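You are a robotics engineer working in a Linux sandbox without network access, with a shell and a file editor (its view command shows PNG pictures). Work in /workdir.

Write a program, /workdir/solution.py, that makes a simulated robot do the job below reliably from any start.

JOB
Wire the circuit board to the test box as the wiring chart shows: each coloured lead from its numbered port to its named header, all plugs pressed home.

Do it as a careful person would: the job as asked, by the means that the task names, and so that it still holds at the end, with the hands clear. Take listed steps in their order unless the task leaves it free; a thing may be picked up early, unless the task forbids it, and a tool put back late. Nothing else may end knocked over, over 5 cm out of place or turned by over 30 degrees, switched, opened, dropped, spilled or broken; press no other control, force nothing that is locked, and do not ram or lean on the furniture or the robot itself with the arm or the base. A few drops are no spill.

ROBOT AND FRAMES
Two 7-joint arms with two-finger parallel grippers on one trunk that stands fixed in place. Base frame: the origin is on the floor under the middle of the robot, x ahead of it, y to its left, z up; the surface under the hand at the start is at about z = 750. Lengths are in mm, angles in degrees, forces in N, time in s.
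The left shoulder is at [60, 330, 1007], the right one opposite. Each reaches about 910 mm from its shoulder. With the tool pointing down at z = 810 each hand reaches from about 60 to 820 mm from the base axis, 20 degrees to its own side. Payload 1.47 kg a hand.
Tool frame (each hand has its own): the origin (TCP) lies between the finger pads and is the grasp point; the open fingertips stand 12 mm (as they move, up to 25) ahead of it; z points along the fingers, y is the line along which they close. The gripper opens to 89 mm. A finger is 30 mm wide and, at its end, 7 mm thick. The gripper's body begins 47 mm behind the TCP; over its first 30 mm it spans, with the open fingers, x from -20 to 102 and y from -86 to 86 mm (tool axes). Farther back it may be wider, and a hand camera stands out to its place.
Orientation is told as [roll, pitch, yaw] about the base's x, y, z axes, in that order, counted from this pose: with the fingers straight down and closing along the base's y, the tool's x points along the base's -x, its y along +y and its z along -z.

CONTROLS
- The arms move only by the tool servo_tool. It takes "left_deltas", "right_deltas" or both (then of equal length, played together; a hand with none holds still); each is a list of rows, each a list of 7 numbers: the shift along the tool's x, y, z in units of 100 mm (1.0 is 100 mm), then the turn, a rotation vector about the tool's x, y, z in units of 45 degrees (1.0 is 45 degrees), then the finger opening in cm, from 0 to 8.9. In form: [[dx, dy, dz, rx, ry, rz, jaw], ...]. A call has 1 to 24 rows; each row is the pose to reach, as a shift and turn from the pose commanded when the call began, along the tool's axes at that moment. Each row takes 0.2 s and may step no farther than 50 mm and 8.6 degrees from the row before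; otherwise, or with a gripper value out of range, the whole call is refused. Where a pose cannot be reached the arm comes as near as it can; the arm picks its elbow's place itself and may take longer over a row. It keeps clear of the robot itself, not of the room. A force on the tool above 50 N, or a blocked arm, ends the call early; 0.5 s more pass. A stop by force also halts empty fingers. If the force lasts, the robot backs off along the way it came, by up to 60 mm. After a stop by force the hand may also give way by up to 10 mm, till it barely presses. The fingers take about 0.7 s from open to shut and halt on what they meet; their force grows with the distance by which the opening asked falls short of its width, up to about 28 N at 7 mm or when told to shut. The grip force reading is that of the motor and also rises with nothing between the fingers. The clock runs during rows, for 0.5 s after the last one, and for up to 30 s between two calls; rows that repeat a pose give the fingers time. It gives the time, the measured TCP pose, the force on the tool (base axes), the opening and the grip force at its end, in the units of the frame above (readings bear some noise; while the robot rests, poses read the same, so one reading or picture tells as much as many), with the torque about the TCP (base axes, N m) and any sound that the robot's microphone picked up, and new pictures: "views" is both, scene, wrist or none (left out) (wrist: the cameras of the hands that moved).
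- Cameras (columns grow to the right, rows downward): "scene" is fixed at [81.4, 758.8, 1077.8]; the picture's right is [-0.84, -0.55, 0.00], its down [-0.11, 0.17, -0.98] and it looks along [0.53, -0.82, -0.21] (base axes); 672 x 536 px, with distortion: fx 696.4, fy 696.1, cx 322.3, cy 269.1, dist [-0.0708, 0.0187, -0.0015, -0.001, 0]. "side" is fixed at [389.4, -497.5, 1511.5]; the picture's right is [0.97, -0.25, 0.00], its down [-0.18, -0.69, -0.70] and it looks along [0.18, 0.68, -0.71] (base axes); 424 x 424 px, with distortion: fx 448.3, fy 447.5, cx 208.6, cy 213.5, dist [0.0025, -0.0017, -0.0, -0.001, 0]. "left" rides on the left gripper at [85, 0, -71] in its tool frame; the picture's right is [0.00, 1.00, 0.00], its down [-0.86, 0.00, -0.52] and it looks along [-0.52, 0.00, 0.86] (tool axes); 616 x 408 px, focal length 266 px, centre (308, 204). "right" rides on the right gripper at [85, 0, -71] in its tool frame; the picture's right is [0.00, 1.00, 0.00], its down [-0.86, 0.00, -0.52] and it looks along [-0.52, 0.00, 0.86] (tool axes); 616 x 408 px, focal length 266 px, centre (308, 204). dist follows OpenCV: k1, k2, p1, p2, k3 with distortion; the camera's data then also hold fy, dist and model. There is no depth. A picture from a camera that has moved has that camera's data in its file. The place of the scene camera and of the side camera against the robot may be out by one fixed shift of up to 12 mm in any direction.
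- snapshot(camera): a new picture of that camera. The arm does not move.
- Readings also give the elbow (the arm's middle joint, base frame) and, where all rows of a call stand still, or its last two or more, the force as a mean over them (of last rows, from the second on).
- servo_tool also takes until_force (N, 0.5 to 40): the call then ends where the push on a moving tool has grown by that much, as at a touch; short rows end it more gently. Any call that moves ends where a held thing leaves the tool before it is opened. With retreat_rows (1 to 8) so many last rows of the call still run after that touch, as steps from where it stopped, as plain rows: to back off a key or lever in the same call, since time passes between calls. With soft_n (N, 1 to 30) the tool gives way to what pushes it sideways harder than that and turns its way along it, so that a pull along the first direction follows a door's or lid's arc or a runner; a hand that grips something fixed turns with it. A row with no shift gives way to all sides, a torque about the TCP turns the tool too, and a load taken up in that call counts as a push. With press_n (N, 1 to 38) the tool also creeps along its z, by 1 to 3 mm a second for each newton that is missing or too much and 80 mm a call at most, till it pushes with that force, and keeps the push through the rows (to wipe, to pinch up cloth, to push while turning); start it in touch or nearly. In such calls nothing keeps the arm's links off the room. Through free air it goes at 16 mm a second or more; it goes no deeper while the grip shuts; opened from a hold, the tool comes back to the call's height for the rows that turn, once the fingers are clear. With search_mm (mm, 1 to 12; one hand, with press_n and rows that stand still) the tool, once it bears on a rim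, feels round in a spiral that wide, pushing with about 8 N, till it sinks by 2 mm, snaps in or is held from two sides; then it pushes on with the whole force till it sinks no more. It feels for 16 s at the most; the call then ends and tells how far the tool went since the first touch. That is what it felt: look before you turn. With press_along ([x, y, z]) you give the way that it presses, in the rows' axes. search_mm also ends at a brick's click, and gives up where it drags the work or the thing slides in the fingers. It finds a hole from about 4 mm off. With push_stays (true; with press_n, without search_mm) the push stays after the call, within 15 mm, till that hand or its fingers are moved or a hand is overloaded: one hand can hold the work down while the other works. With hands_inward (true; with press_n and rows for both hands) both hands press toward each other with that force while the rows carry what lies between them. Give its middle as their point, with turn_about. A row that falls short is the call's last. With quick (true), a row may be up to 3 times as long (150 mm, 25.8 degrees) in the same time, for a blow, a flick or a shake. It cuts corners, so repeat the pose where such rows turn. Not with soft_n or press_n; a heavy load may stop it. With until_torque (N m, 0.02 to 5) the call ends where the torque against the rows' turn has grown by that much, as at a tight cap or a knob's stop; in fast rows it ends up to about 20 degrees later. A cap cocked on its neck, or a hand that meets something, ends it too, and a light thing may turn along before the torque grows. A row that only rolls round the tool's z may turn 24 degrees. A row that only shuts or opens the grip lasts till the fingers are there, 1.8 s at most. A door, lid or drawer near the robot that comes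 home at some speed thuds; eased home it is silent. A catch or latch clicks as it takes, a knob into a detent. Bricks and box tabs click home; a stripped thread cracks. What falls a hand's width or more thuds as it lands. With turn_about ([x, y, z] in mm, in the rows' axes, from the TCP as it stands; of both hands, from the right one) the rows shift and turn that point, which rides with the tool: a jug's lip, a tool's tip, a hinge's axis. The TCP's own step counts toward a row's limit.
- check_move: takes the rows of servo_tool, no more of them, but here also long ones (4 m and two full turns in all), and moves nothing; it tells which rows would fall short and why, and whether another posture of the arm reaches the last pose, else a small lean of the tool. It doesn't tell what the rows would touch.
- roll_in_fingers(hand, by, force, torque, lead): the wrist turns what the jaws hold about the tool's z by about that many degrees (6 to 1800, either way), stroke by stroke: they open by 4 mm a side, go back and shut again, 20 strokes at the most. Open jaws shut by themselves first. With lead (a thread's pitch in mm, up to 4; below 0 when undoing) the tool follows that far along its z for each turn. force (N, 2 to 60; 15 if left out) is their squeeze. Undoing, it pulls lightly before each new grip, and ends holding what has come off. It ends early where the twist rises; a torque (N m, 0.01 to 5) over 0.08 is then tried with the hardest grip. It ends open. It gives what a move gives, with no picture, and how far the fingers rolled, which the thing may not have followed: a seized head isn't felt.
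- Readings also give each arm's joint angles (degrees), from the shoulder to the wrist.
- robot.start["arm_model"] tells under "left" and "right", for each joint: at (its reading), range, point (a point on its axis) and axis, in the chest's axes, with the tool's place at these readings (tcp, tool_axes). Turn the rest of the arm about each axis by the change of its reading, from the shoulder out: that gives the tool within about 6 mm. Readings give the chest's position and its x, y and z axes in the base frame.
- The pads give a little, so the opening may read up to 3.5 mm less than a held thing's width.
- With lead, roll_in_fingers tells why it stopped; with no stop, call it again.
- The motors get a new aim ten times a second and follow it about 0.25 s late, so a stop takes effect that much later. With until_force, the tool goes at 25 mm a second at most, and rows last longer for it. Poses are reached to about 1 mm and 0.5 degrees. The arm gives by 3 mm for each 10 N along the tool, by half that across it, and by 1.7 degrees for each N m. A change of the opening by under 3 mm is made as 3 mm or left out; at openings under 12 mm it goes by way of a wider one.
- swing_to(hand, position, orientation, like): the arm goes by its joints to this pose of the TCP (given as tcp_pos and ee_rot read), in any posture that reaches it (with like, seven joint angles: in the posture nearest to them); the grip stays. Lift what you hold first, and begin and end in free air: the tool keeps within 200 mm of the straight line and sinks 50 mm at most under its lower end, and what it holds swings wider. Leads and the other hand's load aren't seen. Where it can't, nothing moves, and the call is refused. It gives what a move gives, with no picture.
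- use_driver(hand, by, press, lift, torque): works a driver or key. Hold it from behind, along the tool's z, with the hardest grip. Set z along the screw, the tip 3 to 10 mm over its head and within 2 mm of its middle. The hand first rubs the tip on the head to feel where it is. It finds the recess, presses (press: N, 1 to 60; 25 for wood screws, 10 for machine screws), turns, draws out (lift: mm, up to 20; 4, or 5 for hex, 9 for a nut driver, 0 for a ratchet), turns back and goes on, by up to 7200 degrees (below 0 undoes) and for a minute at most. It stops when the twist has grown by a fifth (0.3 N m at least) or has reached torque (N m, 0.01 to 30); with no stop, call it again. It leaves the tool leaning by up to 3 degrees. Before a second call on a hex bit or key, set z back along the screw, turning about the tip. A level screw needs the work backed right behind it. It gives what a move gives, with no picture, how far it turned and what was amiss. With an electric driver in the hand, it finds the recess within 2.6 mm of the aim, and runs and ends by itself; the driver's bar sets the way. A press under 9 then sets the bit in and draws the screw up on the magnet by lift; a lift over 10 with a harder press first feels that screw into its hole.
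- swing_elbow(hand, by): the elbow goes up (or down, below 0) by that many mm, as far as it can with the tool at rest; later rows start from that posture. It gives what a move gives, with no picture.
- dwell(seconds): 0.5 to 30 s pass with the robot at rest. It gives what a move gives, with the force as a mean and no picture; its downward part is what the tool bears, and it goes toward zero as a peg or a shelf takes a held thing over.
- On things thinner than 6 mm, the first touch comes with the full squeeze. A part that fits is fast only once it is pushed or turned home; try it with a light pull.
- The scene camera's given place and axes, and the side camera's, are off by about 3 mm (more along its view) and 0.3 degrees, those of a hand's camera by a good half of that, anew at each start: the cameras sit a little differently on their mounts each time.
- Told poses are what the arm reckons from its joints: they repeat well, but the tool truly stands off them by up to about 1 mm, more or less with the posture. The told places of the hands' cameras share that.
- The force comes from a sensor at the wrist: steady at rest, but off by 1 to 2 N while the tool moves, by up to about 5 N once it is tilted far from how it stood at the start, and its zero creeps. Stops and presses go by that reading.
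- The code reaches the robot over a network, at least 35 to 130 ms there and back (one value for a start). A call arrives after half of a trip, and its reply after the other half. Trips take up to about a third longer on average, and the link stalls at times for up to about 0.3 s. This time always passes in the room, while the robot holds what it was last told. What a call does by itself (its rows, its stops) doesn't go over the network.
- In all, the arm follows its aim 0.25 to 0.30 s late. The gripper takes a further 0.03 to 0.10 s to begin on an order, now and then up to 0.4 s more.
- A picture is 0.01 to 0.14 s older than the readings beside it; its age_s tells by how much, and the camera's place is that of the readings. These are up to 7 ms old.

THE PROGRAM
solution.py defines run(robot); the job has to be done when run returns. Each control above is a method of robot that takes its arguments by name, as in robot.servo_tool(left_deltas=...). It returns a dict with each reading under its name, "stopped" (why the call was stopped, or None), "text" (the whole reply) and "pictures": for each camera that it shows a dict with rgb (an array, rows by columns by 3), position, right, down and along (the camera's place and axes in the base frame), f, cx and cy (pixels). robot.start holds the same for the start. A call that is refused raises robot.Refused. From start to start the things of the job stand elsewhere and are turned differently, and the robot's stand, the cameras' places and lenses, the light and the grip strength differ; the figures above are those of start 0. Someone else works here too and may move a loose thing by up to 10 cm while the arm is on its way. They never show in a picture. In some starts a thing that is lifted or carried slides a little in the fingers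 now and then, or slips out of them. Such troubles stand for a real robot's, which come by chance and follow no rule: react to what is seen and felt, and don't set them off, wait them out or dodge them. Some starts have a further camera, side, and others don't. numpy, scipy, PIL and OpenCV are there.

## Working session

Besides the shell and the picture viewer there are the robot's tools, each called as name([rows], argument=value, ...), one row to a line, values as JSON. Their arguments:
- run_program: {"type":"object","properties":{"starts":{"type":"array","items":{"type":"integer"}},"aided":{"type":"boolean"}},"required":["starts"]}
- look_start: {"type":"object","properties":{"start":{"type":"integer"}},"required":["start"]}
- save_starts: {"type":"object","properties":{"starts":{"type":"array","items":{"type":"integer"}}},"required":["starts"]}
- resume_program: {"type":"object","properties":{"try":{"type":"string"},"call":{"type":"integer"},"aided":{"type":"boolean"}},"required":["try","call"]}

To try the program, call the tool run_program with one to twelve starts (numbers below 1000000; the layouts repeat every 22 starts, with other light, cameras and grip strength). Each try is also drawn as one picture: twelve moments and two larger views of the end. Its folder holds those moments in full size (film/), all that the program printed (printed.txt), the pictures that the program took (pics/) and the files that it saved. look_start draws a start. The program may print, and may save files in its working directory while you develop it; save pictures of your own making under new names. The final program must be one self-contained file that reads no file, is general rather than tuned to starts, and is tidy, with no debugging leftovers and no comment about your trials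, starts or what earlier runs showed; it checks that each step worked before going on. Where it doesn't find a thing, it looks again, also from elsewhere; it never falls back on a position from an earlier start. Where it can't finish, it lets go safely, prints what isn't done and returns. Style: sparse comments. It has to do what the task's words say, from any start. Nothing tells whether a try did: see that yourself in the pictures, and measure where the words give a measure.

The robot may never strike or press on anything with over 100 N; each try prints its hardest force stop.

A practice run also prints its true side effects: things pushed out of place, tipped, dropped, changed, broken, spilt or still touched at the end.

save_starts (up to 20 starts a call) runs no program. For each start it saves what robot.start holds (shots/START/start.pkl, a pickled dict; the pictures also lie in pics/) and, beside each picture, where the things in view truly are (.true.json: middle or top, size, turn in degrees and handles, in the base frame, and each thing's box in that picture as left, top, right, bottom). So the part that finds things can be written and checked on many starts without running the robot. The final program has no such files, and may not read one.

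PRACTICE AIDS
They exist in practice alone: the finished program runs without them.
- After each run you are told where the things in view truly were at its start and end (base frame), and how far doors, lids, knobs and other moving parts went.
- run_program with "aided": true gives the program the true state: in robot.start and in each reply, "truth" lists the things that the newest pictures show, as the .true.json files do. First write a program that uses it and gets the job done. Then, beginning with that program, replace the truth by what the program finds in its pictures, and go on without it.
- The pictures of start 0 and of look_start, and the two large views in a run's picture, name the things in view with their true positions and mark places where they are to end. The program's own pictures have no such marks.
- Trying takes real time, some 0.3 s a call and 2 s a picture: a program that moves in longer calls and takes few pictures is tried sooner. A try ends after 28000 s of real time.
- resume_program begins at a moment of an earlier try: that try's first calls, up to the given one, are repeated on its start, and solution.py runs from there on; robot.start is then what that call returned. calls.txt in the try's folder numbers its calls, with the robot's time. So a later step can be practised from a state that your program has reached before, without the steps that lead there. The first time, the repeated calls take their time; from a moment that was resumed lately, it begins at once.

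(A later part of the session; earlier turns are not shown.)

run_program(starts=[56,57,58,59,60,61,62,63,64,65,66,67])

```text
start 56: the program ran to its end; ended at 2701 s after 860 calls; force stops 0; side effects: none; picture: runs/017_start56/film.png
truly, at the start (base frame, mm): red lead middle [538.0, 94.0, 777.0]; red plug middle [655.0, 1.0, 765.0], turned -26.0 degrees; red plug middle [442.0, 204.0, 756.0], turned 30.0 degrees; blue lead middle [637.0, 127.0, 784.0]; blue plug middle [452.0, 147.0, 757.0], turned 38.0 degrees; blue plug middle [767.0, 24.0, 764.0], turned 167.0 degrees; white lead middle [573.0, 193.0, 763.0]; white plug middle [520.0, 126.0, 764.0], turned -88.0 degrees; white plug middle [647.0, 157.0, 764.0], turned -80.0 degrees; yellow lead middle [549.0, -112.0, 776.0]; yellow plug middle [463.0, -26.0, 764.0], turned 60.0 degrees; yellow plug middle [630.0, -62.0, 784.0], turned 140.0 degrees; green lead middle [527.0, -160.0, 763.0]; green plug middle [606.0, -119.0, 764.0], turned -173.0 degrees; green plug middle [461.0, -91.0, 763.0], turned -69.0 degrees; orange lead middle [652.0, -36.0, 769.0]
truly, at the end (base frame, mm): red lead middle [713.0, -10.0, 810.0]; red plug middle [727.0, 83.0, 817.0], turned 90.0 degrees; red plug middle [620.0, -26.0, 788.0], turned -89.0 degrees; blue lead middle [629.0, 151.0, 814.0]; blue plug middle [575.0, 98.0, 787.0], turned 0.0 degrees; blue plug middle [727.0, 125.0, 817.0], turned -91.0 degrees; white lead middle [621.0, 59.0, 811.0]; white plug middle [507.0, 75.0, 787.0], turned -90.0 degrees; white plug middle [727.0, -1.0, 817.0], turned 90.0 degrees; yellow lead middle [702.0, 45.0, 812.0]; yellow plug middle [727.0, -43.0, 817.0], turned -90.0 degrees; yellow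 plug middle [620.0, 60.0, 787.0], turned 90.0 degrees; green lead middle [619.0, -18.0, 817.0]; green plug middle [727.0, 41.0, 816.0], turned 89.0 degrees; green plug middle [507.0, 15.0, 787.0], turned -90.0 degrees; orange lead middle [639.0, -60.0, 814.0]
All six leads are wired and pressed home.

start 57: the program ran to its end; ended at 3286 s after 1151 calls; force stops 0; side effects: none; picture: runs/017_start57/film.png
truly, at the start (base frame, mm): red lead middle [424.0, -68.0, 732.0]; red plug middle [447.0, -36.0, 757.0], turned 60.0 degrees; red plug middle [464.0, -1.0, 773.0], turned -37.0 degrees; blue lead middle [566.0, 243.0, 760.0]; blue plug middle [442.0, 200.0, 756.0], turned 162.0 degrees; blue plug middle [572.0, 134.0, 766.0], turned -144.0 degrees; white lead middle [575.0, 17.0, 772.0]; white plug middle [664.0, 120.0, 765.0], turned -4.0 degrees; white plug middle [601.0, -97.0, 764.0], turned 16.0 degrees; yellow lead middle [478.0, -13.0, 799.0]; yellow plug middle [531.0, 93.0, 784.0], turned -79.0 degrees; yellow plug middle [530.0, -29.0, 784.0], turned -146.0 degrees; green lead middle [602.0, -83.0, 775.0]; green plug middle [543.0, -88.0, 764.0], turned -102.0 degrees; green plug middle [619.0, 37.0, 784.0], turned -36.0 degrees; orange lead middle [669.0, -30.0, 778.0]
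truly, at the end (base frame, mm): red lead middle [658.0, -17.0, 806.0]; red plug middle [727.0, 83.0, 817.0], turned 89.0 degrees; red plug middle [620.0, -25.0, 787.0], turned -90.0 degrees; blue lead middle [668.0, 103.0, 833.0]; blue plug middle [727.0, 125.0, 817.0], turned -90.0 degrees; blue plug middle [575.0, 99.0, 787.0], turned 0.0 degrees; white lead middle [642.0, 53.0, 828.0]; white plug middle [508.0, 75.0, 787.0], turned 91.0 degrees; white plug middle [727.0, -1.0, 816.0], turned 90.0 degrees; yellow lead middle [616.0, 48.0, 820.0]; yellow plug middle [727.0, -43.0, 817.0], turned -89.0 degrees; yellow plug middle [619.0, 60.0, 787.0], turned 91.0 degrees; green lead middle [607.0, -27.0, 803.0]; green plug middle [727.0, 41.0, 817.0], turned -90.0 degrees; green plug middle [507.0, 15.0, 787.0], turned -90.0 degrees; orange lead middle [616.0, -99.0, 800.0]
All six leads are wired and pressed home.

start 58: the program ran to its end; ended at 2823 s after 1059 calls; force stops 0; side effects: none; picture: runs/017_start58/film.png
truly, at the start (base frame, mm): red lead middle [536.0, 195.0, 775.0]; red plug middle [601.0, 114.0, 784.0], turned -20.0 degrees; red plug middle [479.0, 185.0, 764.0], turned -93.0 degrees; blue lead middle [728.0, -1.0, 780.0]; blue plug middle [655.0, 93.0, 766.0], turned -71.0 degrees; blue plug middle [767.0, -124.0, 764.0], turned 84.0 degrees; white lead middle [477.0, 84.0, 768.0]; white plug middle [442.0, 36.0, 756.0], turned -85.0 degrees; white plug middle [454.0, 108.0, 760.0], turned -135.0 degrees; yellow lead middle [612.0, -197.0, 764.0]; yellow plug middle [627.0, -95.0, 768.0], turned -16.0 degrees; yellow plug middle [526.0, -89.0, 768.0], turned 17.0 degrees; green lead middle [691.0, -64.0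, 783.0]; green plug middle [763.0, -177.0, 756.0], turned 72.0 degrees; green plug middle [582.0, 51.0, 781.0], turned 33.0 degrees; orange lead middle [579.0, 46.0, 782.0]
truly, at the end (base frame, mm): red lead middle [693.0, 8.0, 815.0]; red plug middle [620.0, -25.0, 787.0], turned 91.0 degrees; red plug middle [727.0, 83.0, 817.0], turned -89.0 degrees; blue lead middle [663.0, 101.0, 825.0]; blue plug middle [575.0, 97.0, 787.0], turned 179.0 degrees; blue plug middle [727.0, 124.0, 817.0], turned -90.0 degrees; white lead middle [643.0, 64.0, 812.0]; white plug middle [507.0, 75.0, 787.0], turned 90.0 degrees; white plug middle [727.0, -1.0, 817.0], turned -90.0 degrees; yellow lead middle [670.0, 36.0, 824.0]; yellow plug middle [620.0, 60.0, 787.0], turned -91.0 degrees; yellow plug middle [727.0, -43.0, 816.0], turned -91.0 degrees; green lead middle [595.0, 8.0, 815.0]; green plug middle [507.0, 15.0, 787.0], turned 91.0 degrees; green plug middle [727.0, 41.0, 817.0], turned -89.0 degrees; orange lead middle [636.0, -33.0, 813.0]
All six leads are wired and pressed home.

start 59: the program ran to its end; ended at 2394 s after 796 calls; force stops 0; side effects: none; picture: runs/017_start59/film.png
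truly, at the start (base frame, mm): red lead middle [588.0, -20.0, 770.0]; red plug middle [655.0, -132.0, 766.0], turned 50.0 degrees; red plug middle [578.0, 52.0, 766.0], turned -105.0 degrees; blue lead middle [543.0, 27.0, 780.0]; blue plug middle [511.0, -111.0, 784.0], turned 170.0 degrees; blue plug middle [477.0, 155.0, 756.0], turned 121.0 degrees; white lead middle [622.0, -5.0, 781.0]; white plug middle [777.0, -10.0, 757.0], turned -19.0 degrees; white plug middle [457.0, 16.0, 764.0], turned 6.0 degrees; yellow lead middle [526.0, -186.0, 789.0]; yellow plug middle [476.0, -242.0, 764.0], turned -102.0 degrees; yellow plug middle [498.0, -72.0, 784.0], turned 86.0 degrees; green lead middle [545.0, -175.0, 767.0]; green plug middle [465.0, -72.0, 764.0], turned -81.0 degrees; green plug middle [634.0, -196.0, 764.0], turned 106.0 degrees; orange lead middle [628.0, -141.0, 790.0]
truly, at the end (base frame, mm): red lead middle [688.0, -122.0, 847.0]; red plug middle [727.0, -17.0, 816.0], turned 90.0 degrees; red plug middle [620.0, -125.0, 787.0], turned -90.0 degrees; blue lead middle [644.0, 69.0, 808.0]; blue plug middle [575.0, -1.0, 787.0], turned 180.0 degrees; blue plug middle [727.0, 25.0, 817.0], turned -90.0 degrees; white lead middle [630.0, -58.0, 816.0]; white plug middle [727.0, -101.0, 816.0], turned 90.0 degrees; white plug middle [507.0, -26.0, 788.0], turned -90.0 degrees; yellow lead middle [656.0, -51.0, 815.0]; yellow plug middle [620.0, -40.0, 787.0], turned 90.0 degrees; yellow plug middle [727.0, -143.0, 817.0], turned 91.0 degrees; green lead middle [598.0, -108.0, 821.0]; green plug middle [727.0, -59.0, 817.0], turned -90.0 degrees; green plug middle [507.0, -85.0, 787.0], turned -91.0 degrees; orange lead middle [590.0, -189.0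, 804.0]
All six leads are wired and pressed home.

start 60: the program ran to its end; ended at 2609 s after 891 calls; force stops 0; side effects: none; picture: runs/017_start60/film.png
truly, at the start (base frame, mm): red lead middle [531.0, 119.0, 759.0]; red plug middle [460.0, 29.0, 762.0], turned -123.0 degrees; red plug middle [640.0, 34.0, 764.0], turned -94.0 degrees; blue lead middle [570.0, 170.0, 755.0]; blue plug middle [756.0, 145.0, 757.0], turned 177.0 degrees; blue plug middle [419.0, 133.0, 756.0], turned -89.0 degrees; white lead middle [492.0, -119.0, 781.0]; white plug middle [550.0, -144.0, 780.0], turned 58.0 degrees; white plug middle [572.0, -59.0, 784.0], turned -31.0 degrees; yellow lead middle [524.0, -217.0, 774.0]; yellow plug middle [606.0, -159.0, 784.0], turned -121.0 degrees; yellow plug middle [456.0, -156.0, 761.0], turned -72.0 degrees; green lead middle [537.0, -218.0, 768.0]; green plug middle [555.0, -194.0, 764.0], turned -129.0 degrees; green plug middle [475.0, -115.0, 764.0], turned -21.0 degrees; orange lead middle [606.0, -54.0, 773.0]
truly, at the end (base frame, mm): red lead middle [649.0, -101.0, 799.0]; red plug middle [620.0, -125.0, 787.0], turned 89.0 degrees; red plug middle [727.0, -17.0, 817.0], turned 90.0 degrees; blue lead middle [677.0, 47.0, 794.0]; blue plug middle [727.0, 25.0, 816.0], turned 91.0 degrees; blue plug middle [575.0, -2.0, 787.0], turned 2.0 degrees; white lead middle [643.0, -37.0, 826.0]; white plug middle [727.0, -101.0, 817.0], turned 90.0 degrees; white plug middle [507.0, -26.0, 787.0], turned -90.0 degrees; yellow lead middle [641.0, -65.0, 805.0]; yellow plug middle [620.0, -40.0, 787.0], turned -90.0 degrees; yellow plug middle [727.0, -143.0, 816.0], turned -90.0 degrees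; green lead middle [593.0, -117.0, 816.0]; green plug middle [727.0, -59.0, 817.0], turned 90.0 degrees; green plug middle [507.0, -85.0, 787.0], turned 90.0 degrees; orange lead middle [643.0, -179.0, 804.0]
All six leads are wired and pressed home.

start 61: the program ran to its end; ended at 1658 s after 577 calls; force stops 0; side effects: none; picture: runs/017_start61/film.png
truly, at the start (base frame, mm): red lead middle [477.0, 12.0, 767.0]; red plug middle [470.0, -89.0, 764.0], turned 18.0 degrees; red plug middle [523.0, 137.0, 764.0], turned 88.0 degrees; blue lead middle [632.0, 202.0, 771.0]; blue plug middle [601.0, 132.0, 766.0], turned 152.0 degrees; blue plug middle [479.0, 180.0, 764.0], turned 116.0 degrees; white lead middle [711.0, 1.0, 799.0]; white plug middle [675.0, 161.0, 781.0], turned 5.0 degrees; white plug middle [722.0, -137.0, 764.0], turned -16.0 degrees; yellow lead middle [593.0, -90.0, 782.0]; yellow plug middle [634.0, -108.0, 766.0], turned 45.0 degrees; yellow plug middle [628.0, -56.0, 784.0], turned 83.0 degrees; green lead middle [522.0, -31.0, 783.0]; green plug middle [472.0, -10.0, 765.0], turned -78.0 degrees; green plug middle [532.0, 42.0, 784.0], turned 118.0 degrees; orange lead middle [632.0, 33.0, 793.0]
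truly, at the end (base frame, mm): red lead middle [706.0, -5.0, 816.0]; red plug middle [620.0, -24.0, 787.0], turned -90.0 degrees; red plug middle [727.0, 83.0, 817.0], turned -89.0 degrees; blue lead middle [688.0, 161.0, 799.0]; blue plug middle [727.0, 125.0, 817.0], turned -90.0 degrees; blue plug middle [575.0, 98.0, 787.0], turned -179.0 degrees; white lead middle [605.0, 62.0, 814.0]; white plug middle [507.0, 75.0, 787.0], turned -90.0 degrees; white plug middle [727.0, -1.0, 816.0], turned 90.0 degrees; yellow lead middle [633.0, 4.0, 811.0]; yellow plug middle [727.0, -43.0, 816.0], turned 90.0 degrees; yellow plug middle [620.0, 60.0, 787.0], turned 91.0 degrees; green lead middle [590.0, -12.0, 818.0]; green plug middle [727.0, 41.0, 816.0], turned -90.0 degrees; green plug middle [507.0, 15.0, 787.0], turned 90.0 degrees; orange lead middle [612.0, -72.0, 804.0]
All six leads are wired and pressed home.

start 62: the program ran to its end; ended at 2469 s after 867 calls; force stops 0; side effects: none; picture: runs/017_start62/film.png
truly, at the start (base frame, mm): red lead middle [512.0, 114.0, 773.0]; red plug middle [434.0, 84.0, 756.0], turned -132.0 degrees; red plug middle [518.0, -41.0, 766.0], turned -179.0 degrees; blue lead middle [449.0, 153.0, 774.0]; blue plug middle [477.0, 72.0, 768.0], turned -83.0 degrees; blue plug middle [478.0, 139.0, 769.0], turned 121.0 degrees; white lead middle [562.0, 115.0, 767.0]; white plug middle [657.0, -37.0, 771.0], turned 28.0 degrees; white plug middle [463.0, 288.0, 756.0], turned -55.0 degrees; yellow lead middle [733.0, 26.0, 789.0]; yellow plug middle [632.0, 53.0, 784.0], turned -140.0 degrees; yellow plug middle [754.0, -105.0, 764.0], turned 128.0 degrees; green lead middle [581.0,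 64.0, 781.0]; green plug middle [519.0, 181.0, 764.0], turned 96.0 degrees; green plug middle [655.0, 101.0, 774.0], turned 62.0 degrees; orange lead middle [580.0, 70.0, 790.0]
truly, at the end (base frame, mm): red lead middle [616.0, 81.0, 829.0]; red plug middle [620.0, 25.0, 787.0], turned -91.0 degrees; red plug middle [727.0, 133.0, 817.0], turned -90.0 degrees; blue lead middle [603.0, 156.0, 828.0]; blue plug middle [575.0, 148.0, 787.0], turned 0.0 degrees; blue plug middle [727.0, 175.0, 817.0], turned 90.0 degrees; white lead middle [636.0, 87.0, 829.0]; white plug middle [727.0, 49.0, 817.0], turned 90.0 degrees; white plug middle [507.0, 124.0, 787.0], turned -90.0 degrees; yellow lead middle [641.0, 78.0, 816.0]; yellow plug middle [620.0, 110.0, 787.0], turned -91.0 degrees; yellow plug middle [727.0, 7.0, 816.0], turned -89.0 degrees; green lead middle [596.0, 101.0, 830.0]; green plug middle [506.0, 65.0, 787.0], turned 90.0 degrees; green plug middle [727.0, 91.0, 817.0], turned 91.0 degrees; orange lead middle [611.0, 17.0, 818.0]
All six leads are wired and pressed home.

start 63: the program ran to its end; ended at 2680 s after 891 calls; force stops 0; side effects: none; picture: runs/017_start63/film.png
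truly, at the start (base frame, mm): red lead middle [448.0, 62.0, 761.0]; red plug middle [458.0, -107.0, 762.0], turned -86.0 degrees; red plug middle [440.0, 173.0, 765.0], turned -35.0 degrees; blue lead middle [580.0, 71.0, 781.0]; blue plug middle [604.0, -9.0, 784.0], turned 23.0 degrees; blue plug middle [457.0, 80.0, 762.0], turned 74.0 degrees; white lead middle [563.0, 87.0, 783.0]; white plug middle [494.0, 141.0, 769.0], turned 144.0 degrees; white plug middle [446.0, 113.0, 758.0], turned 90.0 degrees; yellow lead middle [530.0, -73.0, 777.0]; yellow plug middle [566.0, -51.0, 786.0], turned 28.0 degrees; yellow plug middle [467.0, 45.0, 764.0], turned -6.0 degrees; green lead middle [605.0, 25.0, 787.0]; green plug middle [544.0, 72.0, 784.0], turned 97.0 degrees; green plug middle [655.0, 72.0, 767.0], turned 120.0 degrees; orange lead middle [632.0, -39.0, 786.0]
truly, at the end (base frame, mm): red lead middle [629.0, 50.0, 816.0]; red plug middle [620.0, -25.0, 787.0], turned 90.0 degrees; red plug middle [727.0, 83.0, 817.0], turned -90.0 degrees; blue lead middle [659.0, 125.0, 807.0]; blue plug middle [575.0, 98.0, 787.0], turned 179.0 degrees; blue plug middle [727.0, 125.0, 816.0], turned 90.0 degrees; white lead middle [623.0, 55.0, 821.0]; white plug middle [507.0, 75.0, 787.0], turned 90.0 degrees; white plug middle [727.0, -1.0, 816.0], turned -90.0 degrees; yellow lead middle [667.0, 54.0, 822.0]; yellow plug middle [620.0, 60.0, 787.0], turned 90.0 degrees; yellow plug middle [727.0, -43.0, 817.0], turned 89.0 degrees; green lead middle [625.0, -16.0, 815.0]; green plug middle [507.0, 15.0, 787.0], turned -90.0 degrees; green plug middle [727.0, 41.0, 816.0], turned -90.0 degrees; orange lead middle [620.0, -97.0, 803.0]
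All six leads are wired and pressed home.

start 64: the program ran to its end; ended at 2391 s after 815 calls; force stops 0; side effects: suction cup tipped; picture: runs/017_start64/film.png
truly, at the start (base frame, mm): red lead middle [594.0, 89.0, 801.0]; red plug middle [658.0, 97.0, 764.0], turned -162.0 degrees; red plug middle [509.0, 42.0, 784.0], turned 96.0 degrees; blue lead middle [559.0, 78.0, 776.0]; blue plug middle [650.0, -30.0, 767.0], turned -119.0 degrees; blue plug middle [429.0, 34.0, 758.0], turned 77.0 degrees; white lead middle [603.0, 198.0, 765.0]; white plug middle [452.0, 83.0, 760.0], turned 144.0 degrees; white plug middle [660.0, 162.0, 764.0], turned 149.0 degrees; yellow lead middle [586.0, -48.0, 777.0]; yellow plug middle [519.0, -42.0, 766.0], turned -171.0 degrees; yellow plug middle [653.0, 41.0, 778.0], turned -47.0 degrees; green lead middle [530.0, -4.0, 785.0]; green plug middle [599.0, 71.0, 784.0], turned -137.0 degrees; green plug middle [476.0, 2.0, 766.0], turned 155.0 degrees; orange lead middle [557.0, -54.0, 779.0]
truly, at the end (base frame, mm): red lead middle [637.0, 98.0, 804.0]; red plug middle [727.0, 133.0, 817.0], turned -90.0 degrees; red plug middle [619.0, 25.0, 787.0], turned -90.0 degrees; blue lead middle [671.0, 214.0, 818.0]; blue plug middle [727.0, 175.0, 817.0], turned 90.0 degrees; blue plug middle [575.0, 149.0, 787.0], turned 1.0 degrees; white lead middle [644.0, 84.0, 820.0]; white plug middle [507.0, 125.0, 787.0], turned -90.0 degrees; white plug middle [727.0, 49.0, 817.0], turned -90.0 degrees; yellow lead middle [668.0, 52.0, 823.0]; yellow plug middle [727.0, 7.0, 817.0], turned -90.0 degrees; yellow plug middle [620.0, 110.0, 787.0], turned -90.0 degrees; green lead middle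 [616.0, 32.0, 808.0]; green plug middle [507.0, 65.0, 787.0], turned -90.0 degrees; green plug middle [727.0, 90.0, 817.0], turned -92.0 degrees; orange lead middle [596.0, 5.0, 810.0]
All six leads are wired and pressed home.

start 65: the program ran to its end; ended at 2284 s after 775 calls; force stops 0; side effects: none; picture: runs/017_start65/film.png
truly, at the start (base frame, mm): red lead middle [512.0, 38.0, 783.0]; red plug middle [601.0, 48.0, 784.0], turned -119.0 degrees; red plug middle [437.0, -75.0, 759.0], turned 115.0 degrees; blue lead middle [599.0, 75.0, 786.0]; blue plug middle [461.0, 87.0, 764.0], turned -5.0 degrees; white lead middle [510.0, 258.0, 763.0]; white plug middle [480.0, 313.0, 759.0], turned -61.0 degrees; white plug middle [422.0, 219.0, 757.0], turned 62.0 degrees; yellow lead middle [582.0, 93.0, 783.0]; yellow plug middle [566.0, 200.0, 765.0], turned -42.0 degrees; yellow plug middle [656.0, -3.0, 767.0], turned 126.0 degrees; green lead middle [564.0, -29.0, 776.0]; green plug middle [527.0, 67.0, 784.0], turned -9.0 degrees; green plug middle [477.0, -69.0, 764.0], turned 90.0 degrees; orange lead middle [542.0, 19.0, 792.0]; orange plug middle [437.0, -24.0, 758.0], turned 6.0 degrees
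truly, at the end (base frame, mm): red lead middle [702.0, 37.0, 822.0]; red plug middle [620.0, 25.0, 787.0], turned 89.0 degrees; red plug middle [727.0, 133.0, 817.0], turned 91.0 degrees; blue lead middle [629.0, 111.0, 807.0]; blue plug middle [575.0, 148.0, 787.0], turned -180.0 degrees; blue plug middle [727.0, 175.0, 816.0], turned 89.0 degrees; white lead middle [592.0, 92.0, 805.0]; white plug middle [507.0, 125.0, 787.0], turned -90.0 degrees; white plug middle [727.0, 49.0, 817.0], turned 90.0 degrees; yellow lead middle [670.0, 88.0, 803.0]; yellow plug middle [727.0, 7.0, 817.0], turned 90.0 degrees; yellow plug middle [620.0, 110.0, 787.0], turned 90.0 degrees; green lead middle [620.0, 23.0, 820.0]; green plug middle [727.0, 91.0, 816.0], turned -91.0 degrees; green plug middle [507.0, 65.0, 787.0], turned -90.0 degrees; orange lead middle [632.0, -71.0, 810.0]
All six leads are wired and pressed home.

start 66: the program ran to its end; ended at 2634 s after 903 calls; force stops 0; side effects: none; picture: runs/017_start66/film.png
truly, at the start (base frame, mm): red lead middle [492.0, 146.0, 775.0]; red plug middle [470.0, -2.0, 765.0], turned -130.0 degrees; red plug middle [517.0, 99.0, 784.0], turned 23.0 degrees; blue lead middle [509.0, 228.0, 762.0]; blue plug middle [455.0, 244.0, 761.0], turned -33.0 degrees; blue plug middle [473.0, 104.0, 765.0], turned 134.0 degrees; white lead middle [559.0, 101.0, 793.0]; white plug middle [629.0, 57.0, 784.0], turned 33.0 degrees; white plug middle [509.0, 47.0, 784.0], turned 14.0 degrees; yellow lead middle [533.0, -2.0, 793.0]; yellow plug middle [647.0, -123.0, 761.0], turned -96.0 degrees; yellow plug middle [502.0, 167.0, 784.0], turned -130.0 degrees; green lead middle [549.0, -79.0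, 773.0]; green plug middle [437.0, 63.0, 759.0], turned 28.0 degrees; green plug middle [616.0, -45.0, 764.0], turned -35.0 degrees; orange lead middle [674.0, -142.0, 763.0]
truly, at the end (base frame, mm): red lead middle [705.0, 54.0, 820.0]; red plug middle [620.0, 25.0, 787.0], turned 91.0 degrees; red plug middle [727.0, 133.0, 817.0], turned -90.0 degrees; blue lead middle [674.0, 174.0, 816.0]; blue plug middle [727.0, 175.0, 817.0], turned -89.0 degrees; blue plug middle [575.0, 148.0, 787.0], turned 179.0 degrees; white lead middle [627.0, 94.0, 830.0]; white plug middle [727.0, 49.0, 817.0], turned 90.0 degrees; white plug middle [507.0, 125.0, 788.0], turned 90.0 degrees; yellow lead middle [687.0, 110.0, 809.0]; yellow plug middle [727.0, 7.0, 817.0], turned 90.0 degrees; yellow plug middle [620.0, 110.0, 787.0], turned -89.0 degrees; green lead middle [598.0, 65.0, 804.0]; green plug middle [507.0, 65.0, 787.0], turned -89.0 degrees; green plug middle [728.0, 91.0, 817.0], turned 91.0 degrees; orange lead middle [606.0, -49.0, 808.0]
All six leads are wired and pressed home.

start 67: the program ran to its end; ended at 1864 s after 632 calls; force stops 0; side effects: none; picture: runs/017_start67/film.png
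truly, at the start (base frame, mm): red lead middle [530.0, 111.0, 761.0]; red plug middle [556.0, 34.0, 765.0], turned -27.0 degrees; red plug middle [485.0, 166.0, 757.0], turned 26.0 degrees; blue lead middle [700.0, 47.0, 788.0]; blue plug middle [737.0, 140.0, 756.0], turned -74.0 degrees; blue plug middle [765.0, -103.0, 764.0], turned -173.0 degrees; white lead middle [665.0, -5.0, 794.0]; white plug middle [586.0, -21.0, 784.0], turned 122.0 degrees; white plug middle [664.0, -135.0, 764.0], turned 168.0 degrees; yellow lead middle [560.0, -94.0, 791.0]; yellow plug middle [629.0, 3.0, 784.0], turned 159.0 degrees; yellow plug middle [630.0, -157.0, 784.0], turned 124.0 degrees; green lead middle [641.0, -104.0, 776.0]; green plug middle [595.0, 46.0, 768.0], turned 175.0 degrees; green plug middle [743.0, -254.0, 766.0], turned -132.0 degrees; orange lead middle [713.0, -79.0, 790.0]
truly, at the end (base frame, mm): red lead middle [690.0, -48.0, 815.0]; red plug middle [727.0, -17.0, 817.0], turned -90.0 degrees; red plug middle [619.0, -125.0, 787.0], turned 90.0 degrees; blue lead middle [653.0, -3.0, 825.0]; blue plug middle [575.0, -2.0, 788.0], turned -179.0 degrees; blue plug middle [727.0, 25.0, 817.0], turned -90.0 degrees; white lead middle [601.0, -55.0, 815.0]; white plug middle [507.0, -25.0, 787.0], turned -90.0 degrees; white plug middle [727.0, -101.0, 817.0], turned 90.0 degrees; yellow lead middle [682.0, -74.0, 811.0]; yellow plug middle [620.0, -40.0, 787.0], turned -90.0 degrees; yellow plug middle [727.0, -143.0, 816.0], turned -90.0 degrees; green lead middle [619.0, -115.0, 819.0]; green plug middle [726.0, -58.0, 817.0], turned -91.0 degrees; green plug middle [507.0, -85.0, 787.0], turned 90.0 degrees; orange lead middle [596.0, -128.0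, 822.0]
All six leads are wired and pressed home.
```

```bash
cd /workdir; python sm.py 17; python lg.py 17 -gproud -w200 | awk '/==/{if(l)print l; print; l=""; next}{l=$0}END{print l}'; python lg.py 17 -g"^end|in turn|SHAKE|Error" | tr '\n' ' '
```

```text
== 017_start56
 |0 5:y2d^ |1 34:r3p^ |2 70:g3p^ |3 108:o8p^ |4 160:Tb9 |4 176:b7p^ |5 215:Tw9 |5W 231:Tw10 |5W 247:w9p^ |6W 283:r5d |7W 310:To11 |7W 325:g6p |8W 360:o5p |9W 396:y12p |10W 433:b7pp!meet |10W 453:b7pp |11W 500:Tw22(pop) |10W 514:Tw11 |10W 531:Tw10 |10W 545:w8pp^!ns |10W 573:w6p^!ns |10W 605:w7p^ |11W 644:Tw20(pop) |10W 659:w6p^ |11W 713:Tw17(pop) |10W 727:w7pp^ |11W 778:Tw14 |11 794:w8p |12 828:FPANEL |12 none |12 none
== 017_start57
 |0 7:y2d^ |1 36:g4d!und |1 48:r5d^ |2 74:b6p^ |3 114:g7d^ |4 141:To10 |4 157:o4p^ |5 196:Tw11 |5 213:w4p^ |6 251:r3p |7 290:Tw10(thud) |7W 306:Tg10 |7 322:o8p!notake |7 338:y4p!carry |7 365:y3d!carry |7 386:y6p!mv |7 404:b11p(pop) |7 443:w6d(pop) |7 469:b6d^ |8 524:b10pp!meet(pop) |7W 567:b8d |8 591:w10d!ns |8 667:o4d |9 690:y6p!carry |9 720:Tw9 |9 734:Tg10 |9 751:y7p!carry |9 779:g5d!carry |9 849:g7d!carry |9 868:g10d |10 895:y9p!carry |10 923:y7d |11 962:w7d!ns |11 1012:w9p |12 1048:FCPU |12 1073:FFAN |12 1098:Fport1 |12 1119:FSERIAL |12 none |12 none
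== 017_start58
 |0 7:o2d^ |1 35:r1d^ |2 65:w7pp^ |3 119:Tb7 |3 135:Tb8 |3 151:b6p^(thud)!slip |3 179:b6p^ |4 217:Tg10 |4G 234:Tg9 |4 251:g9p^!ns |4 310:g5p^ |5 347:Ty13 |5 364:y10p!carry |5 377:Ty12 |5 393:Ty12 |5 409:y8p^ |6 456:Ty10 |6 470:r4p |7 505:y5p |8 541:o6p |9 578:w7p |10 612:g8p |11 933:Tb12 |11 948:b8d |12 1007:FPANEL |12 1032:FPOWER |12 none |12 none
== 017_start59
 |0 6:b2d^ |1 48:o1d^ |2W 91:y3p^ |3 137:w8p^ |4 175:g7pp^ |5 226:y8d |6 253:Tr9 |6 268:r8p^ |7 336:b8pp |8 388:Tr10(pop) |7 405:o8pp^ |8 453:o6d!mp |8 464:Tg10 |8 480:w5p!far |8 491:w9p!und |8 501:o10d |9 526:Tw9 |9 542:Tg9(pop) |8 558:Tg10 |8 574:g5d^ |9 603:r8pp!und |9 615:w7p!meet |9 637:w6p |10 669:g7p!ns |10 700:g6d |11 730:r10p |12 765:FFAN |12 none |12 none
== 017_start60
 |0 5:w3d^ |1 34:y2d^ |2 65:r5p^ |3 110:o6p^ |4 174:Tg8 |4 188:g8p^ |5 227:w6d |6 252:b8pp^ |7 305:y3p |8 377:o10d!ns(pop) |6 393:w9p^!carry SHAKE(thud) |6 438:w8p^ |7W 474:r13p!mp |7WO 488:Tr14 |7W 503:Tr12 |7 520:Tw8 |7 534:r5p |8 578:To11!mc |8 591:To15 |8 607:o10p!und |8 617:o14d!ns |8 634:b7p |9 694:w6d |10 720:g6p |11 763:o11pp |12 816:FPOWER |12 841:FFAN |12 860:Fport4 |12 none |12 none
== 017_start61
 |0 7:g1d^ |1 35:o2d^ |2 61:b3p^ |3 101:y3d^ |4 130:w5d^ |5 158:r8pp^ |6 226:r8d(pop) |6 254:o4p^ |7 299:o9pp |8 345:y7d |9 373:g4p |10 411:b6pp!carry |10 481:b4d |11 509:w5p |12 none |12 550:FFAN |12 none |12 none
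== 017_start62
 |0 5:o2d^ |1G 34:y2d^ |2 61:w9p^ |3G 117:Tg8 |3GW 133:Tr8 |3 149:r4p^ |4G 187:g10p^ |5GW 247:b7p^ |6 283:Tr8 |6G 299:y4p |7W 336:Tg9(thud)(thud) |6 354:g14p^ |7 394:w7p |8 438:Tg9(pop) |7W 459:r5p |8 495:w8d!mp |8W 508:Tb12 |8 524:w9d |9 549:o8p!ns(thud) |9 580:o4d |10 604:Tg10 |10 620:b8pp |11 665:g7p!ns |11 802:g8p |12 836:FPANEL |12 none |12 none
== 017_start63
 |0 8:g2d^ |1 34:y1d^(thud) |2G 63:b2d^ |3G 103:To7 |3G 120:r5p^ |4G 156:o7pp!und |4G 169:Tw8 |4G 184:To8 |4G 201:To9 |4G 215:o6p^ |5G 255:Tw9 |5G 269:w4p^ |6GW 310:r4p |7GW 345:y3p |8GW 383:b8d!carry |8GW 424:b4d |9GW 451:o8p!notake |9GW 467:o8p |10GW 503:Tg16(pop) |9GW 517:g5p^ |10W 555:g7p!ns |10W 581:g8p!ns |10W 604:g8pp |11W 649:Tw18(pop) |10W 664:w8p^ |11W 706:Tw17(pop) |10W 722:w4p^ |11W 764:Tw12 |11 780:w9p |12 none |12 843:FFAN |12 864:Fport5 |12 none |12 none
== 017_start64
 |0 6:r3d^ |1 42:g2d^ |2 70:o4d^ |3 98:b5p!far |3 106:y6d^ |4 141:w8pp^ |5 205:Tb13 |5 220:b10p^ |6 262:g6d |7 290:To9!carry(pop) |7 308:r3p SHAKE SHAKE SHAKE |7 391:r5d!far |8 402:To10(pop)(thud) |6 421:o8p^ |7 468:o9d!ns |7 488:o6p |8 523:Tw10 |8 540:b6pp |9 592:Tr13 |9 609:r8pp |10 651:Ty12 |10 669:y6d |11 693:w10d |12 720:FPOWER |12 745:Fport3 |12 766:FCPU |12 788:FFAN |12 none |12 none
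== 017_start65
 |0 5:o3d^ |1W 41:r2d^ |2 70:g3p^ |3W 109:w5p^ |4W 147:Tb8 |4W 161:b7pp^ |5W 216:Ty10 |5W 230:y3p!mv |5W 241:y8p!mv |5W 249:y10pp^ |6W 303:o4p |7W 347:b6pp |8W 390:Ty9 |8W 407:y4p!carry |8W 475:y6d!carry |8W 492:Ty9!carry |8W 510:y7p |9W 546:Tg8 |9W 560:r7p |10W 605:g9d |11W 631:Tw14 |11 647:w8p |12 704:Fport6 |12 729:Fport6 |12 748:FSERIAL |12 none |12 none
== 017_start66
 |0W 5:y1d^ |1G 37:w3d^ |2 66:r6pp^ |3 114:g5p^ |4 153:b6p^ |5 190:o9p^ SHAKE |6 242:Tg10(pop) |5 258:g6p^ |6 296:y6pp!ns(thud) |6W 371:y6pp |7 426:w10p!ns |7 498:r7p |8 553:b7pp!carry |8 567:o8p |9 603:Tg10 |9 617:g9p!ns |9 686:g8d(pop) |10 730:w8p |11 782:b11pp |12 828:Fport3 |12 849:FCPU |12 875:Fport5 |12 none |12 none
== 017_start67
 |0 6:w5d^ |1 58:b5p^ |2 97:y4d^ |3Y 143:r4p^ |4Y 181:g6p^!slip |4Y 194:g6d^ |5Y 221:o7p^ |6W 278:Ty10!mc |6Y 290:o10p |7Y 329:Tr10 SHAKE(thud) |7Y 358:r6p |8 403:Ty11 |8 418:y3p |9 455:Tb9 |9 469:b4p |10 506:w6p |11 540:g12p |12 578:FPOWER |12 601:FUSB |12 none |12 none
== 017_start56
859 proud {'FAN': [1.1, 0.7], 'POWER': [1.2, 1.3], 'PANEL': [1.9, 1.1]}
== 017_start57
1150 proud {'FAN': [2.2, 2.2], 'CPU': [1.1, 1.6], 'port 5': [0.9, 1.2]}
== 017_start58
1058 proud {'FAN': [1.2, 1.7], 'port 1': [0.8, 1.6], 'POWER': [0.5, 1.1], 'PANEL': [1.8, 1.8]}
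== 017_start59
795 proud {'FAN': [2.1, 1.9], 'SERIAL': [1.5, 1.6], 'port 4': [1.8, 0.1], 'port 5': [1.5, 0.7], 'PANEL': [1.1, 0.9]}
== 017_start60
890 proud {'FAN': [2.2, 2.2], 'SERIAL': [0.9, 1.0]}
== 017_start61
576 proud {'FAN': [2.2, 2.2], 'POWER': [1.6, 2.0], 'PANEL': [0.6, 1.1]}
== 017_start62
866 proud {'USB': [1.6, 1.4], 'SERIAL': [1.3, 0.9], 'PANEL': [1.5, 1.1]}
== 017_start63
890 proud {'FAN': [2.2, 2.2]}
== 017_start64
814 proud {'FAN': [1.5, 1.6], 'POWER': [2.1, 2.4]}
== 017_start65
774 proud {'port 2': [1.2, 1.2], 'USB': [1.0, 1.1], 'PANEL': [1.0, 1.0], 'port 6': [3.4, 2.5]}
== 017_start66
902 proud {'USB': [0.7, 1.0], 'SERIAL': [1.0, 0.8], 'PANEL': [1.8, 1.8]}
== 017_start67
631 proud {'FAN': [1.1, 1.0], 'POWER': [1.6, 1.6], 'port 3': [0.8, 1.4]}
== 017_start56 860 end 292 MB == 017_start57 42 in turn 1 2.17 0 107 in turn 8 61.39 0 463 in turn -7 43.29 0 774 in turn 10 76.93 0 842 in turn 5 39.36 0 955 in turn -9 73.43 0 991 in turn 0 8.36 8.36 1067 in turn 4 42.82 0 1151 end 291 MB == 017_start58 227 in turn -10 76.35 0 1059 end 290 MB == 017_start59 484 in turn -6 9.72 0 693 in turn -11 48.65 0 796 end 296 MB == 017_start60 368 in turn -6 37.48 0 421 SHAKE left 891 end 325 MB == 017_start61 248 in turn 6 56.16 0 577 end 290 MB == 017_start62 867 end 298 MB == 017_start63 891 end 293 MB == 017_start64 354 SHAKE left 367 SHAKE left 379 SHAKE left 714 in turn -4 13.82 0 739 in turn 1 9.9 0 815 end 628 MB == 017_start65 15 in turn 0 1.06 1.06 35 in turn 7 27.74 22.5 763 in turn 3 38.86 0 775 end 292 MB == 017_start66 186 in turn 6 60.45 0 212 in turn 0 24.99 24.99 224 in turn -5 93.31 28.32 225 in turn 0 19.65 19.65 226 in turn -1 32.9 26.12 227 in turn -3 65.29 27.29 228 SHAKE left 481 in turn 0 1.16 1.16 490 in turn 11 62.51 0 869 in turn 4 43.12 0 903 end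 321 MB == 017_start67 344 SHAKE right 632 end 320 MB 
```

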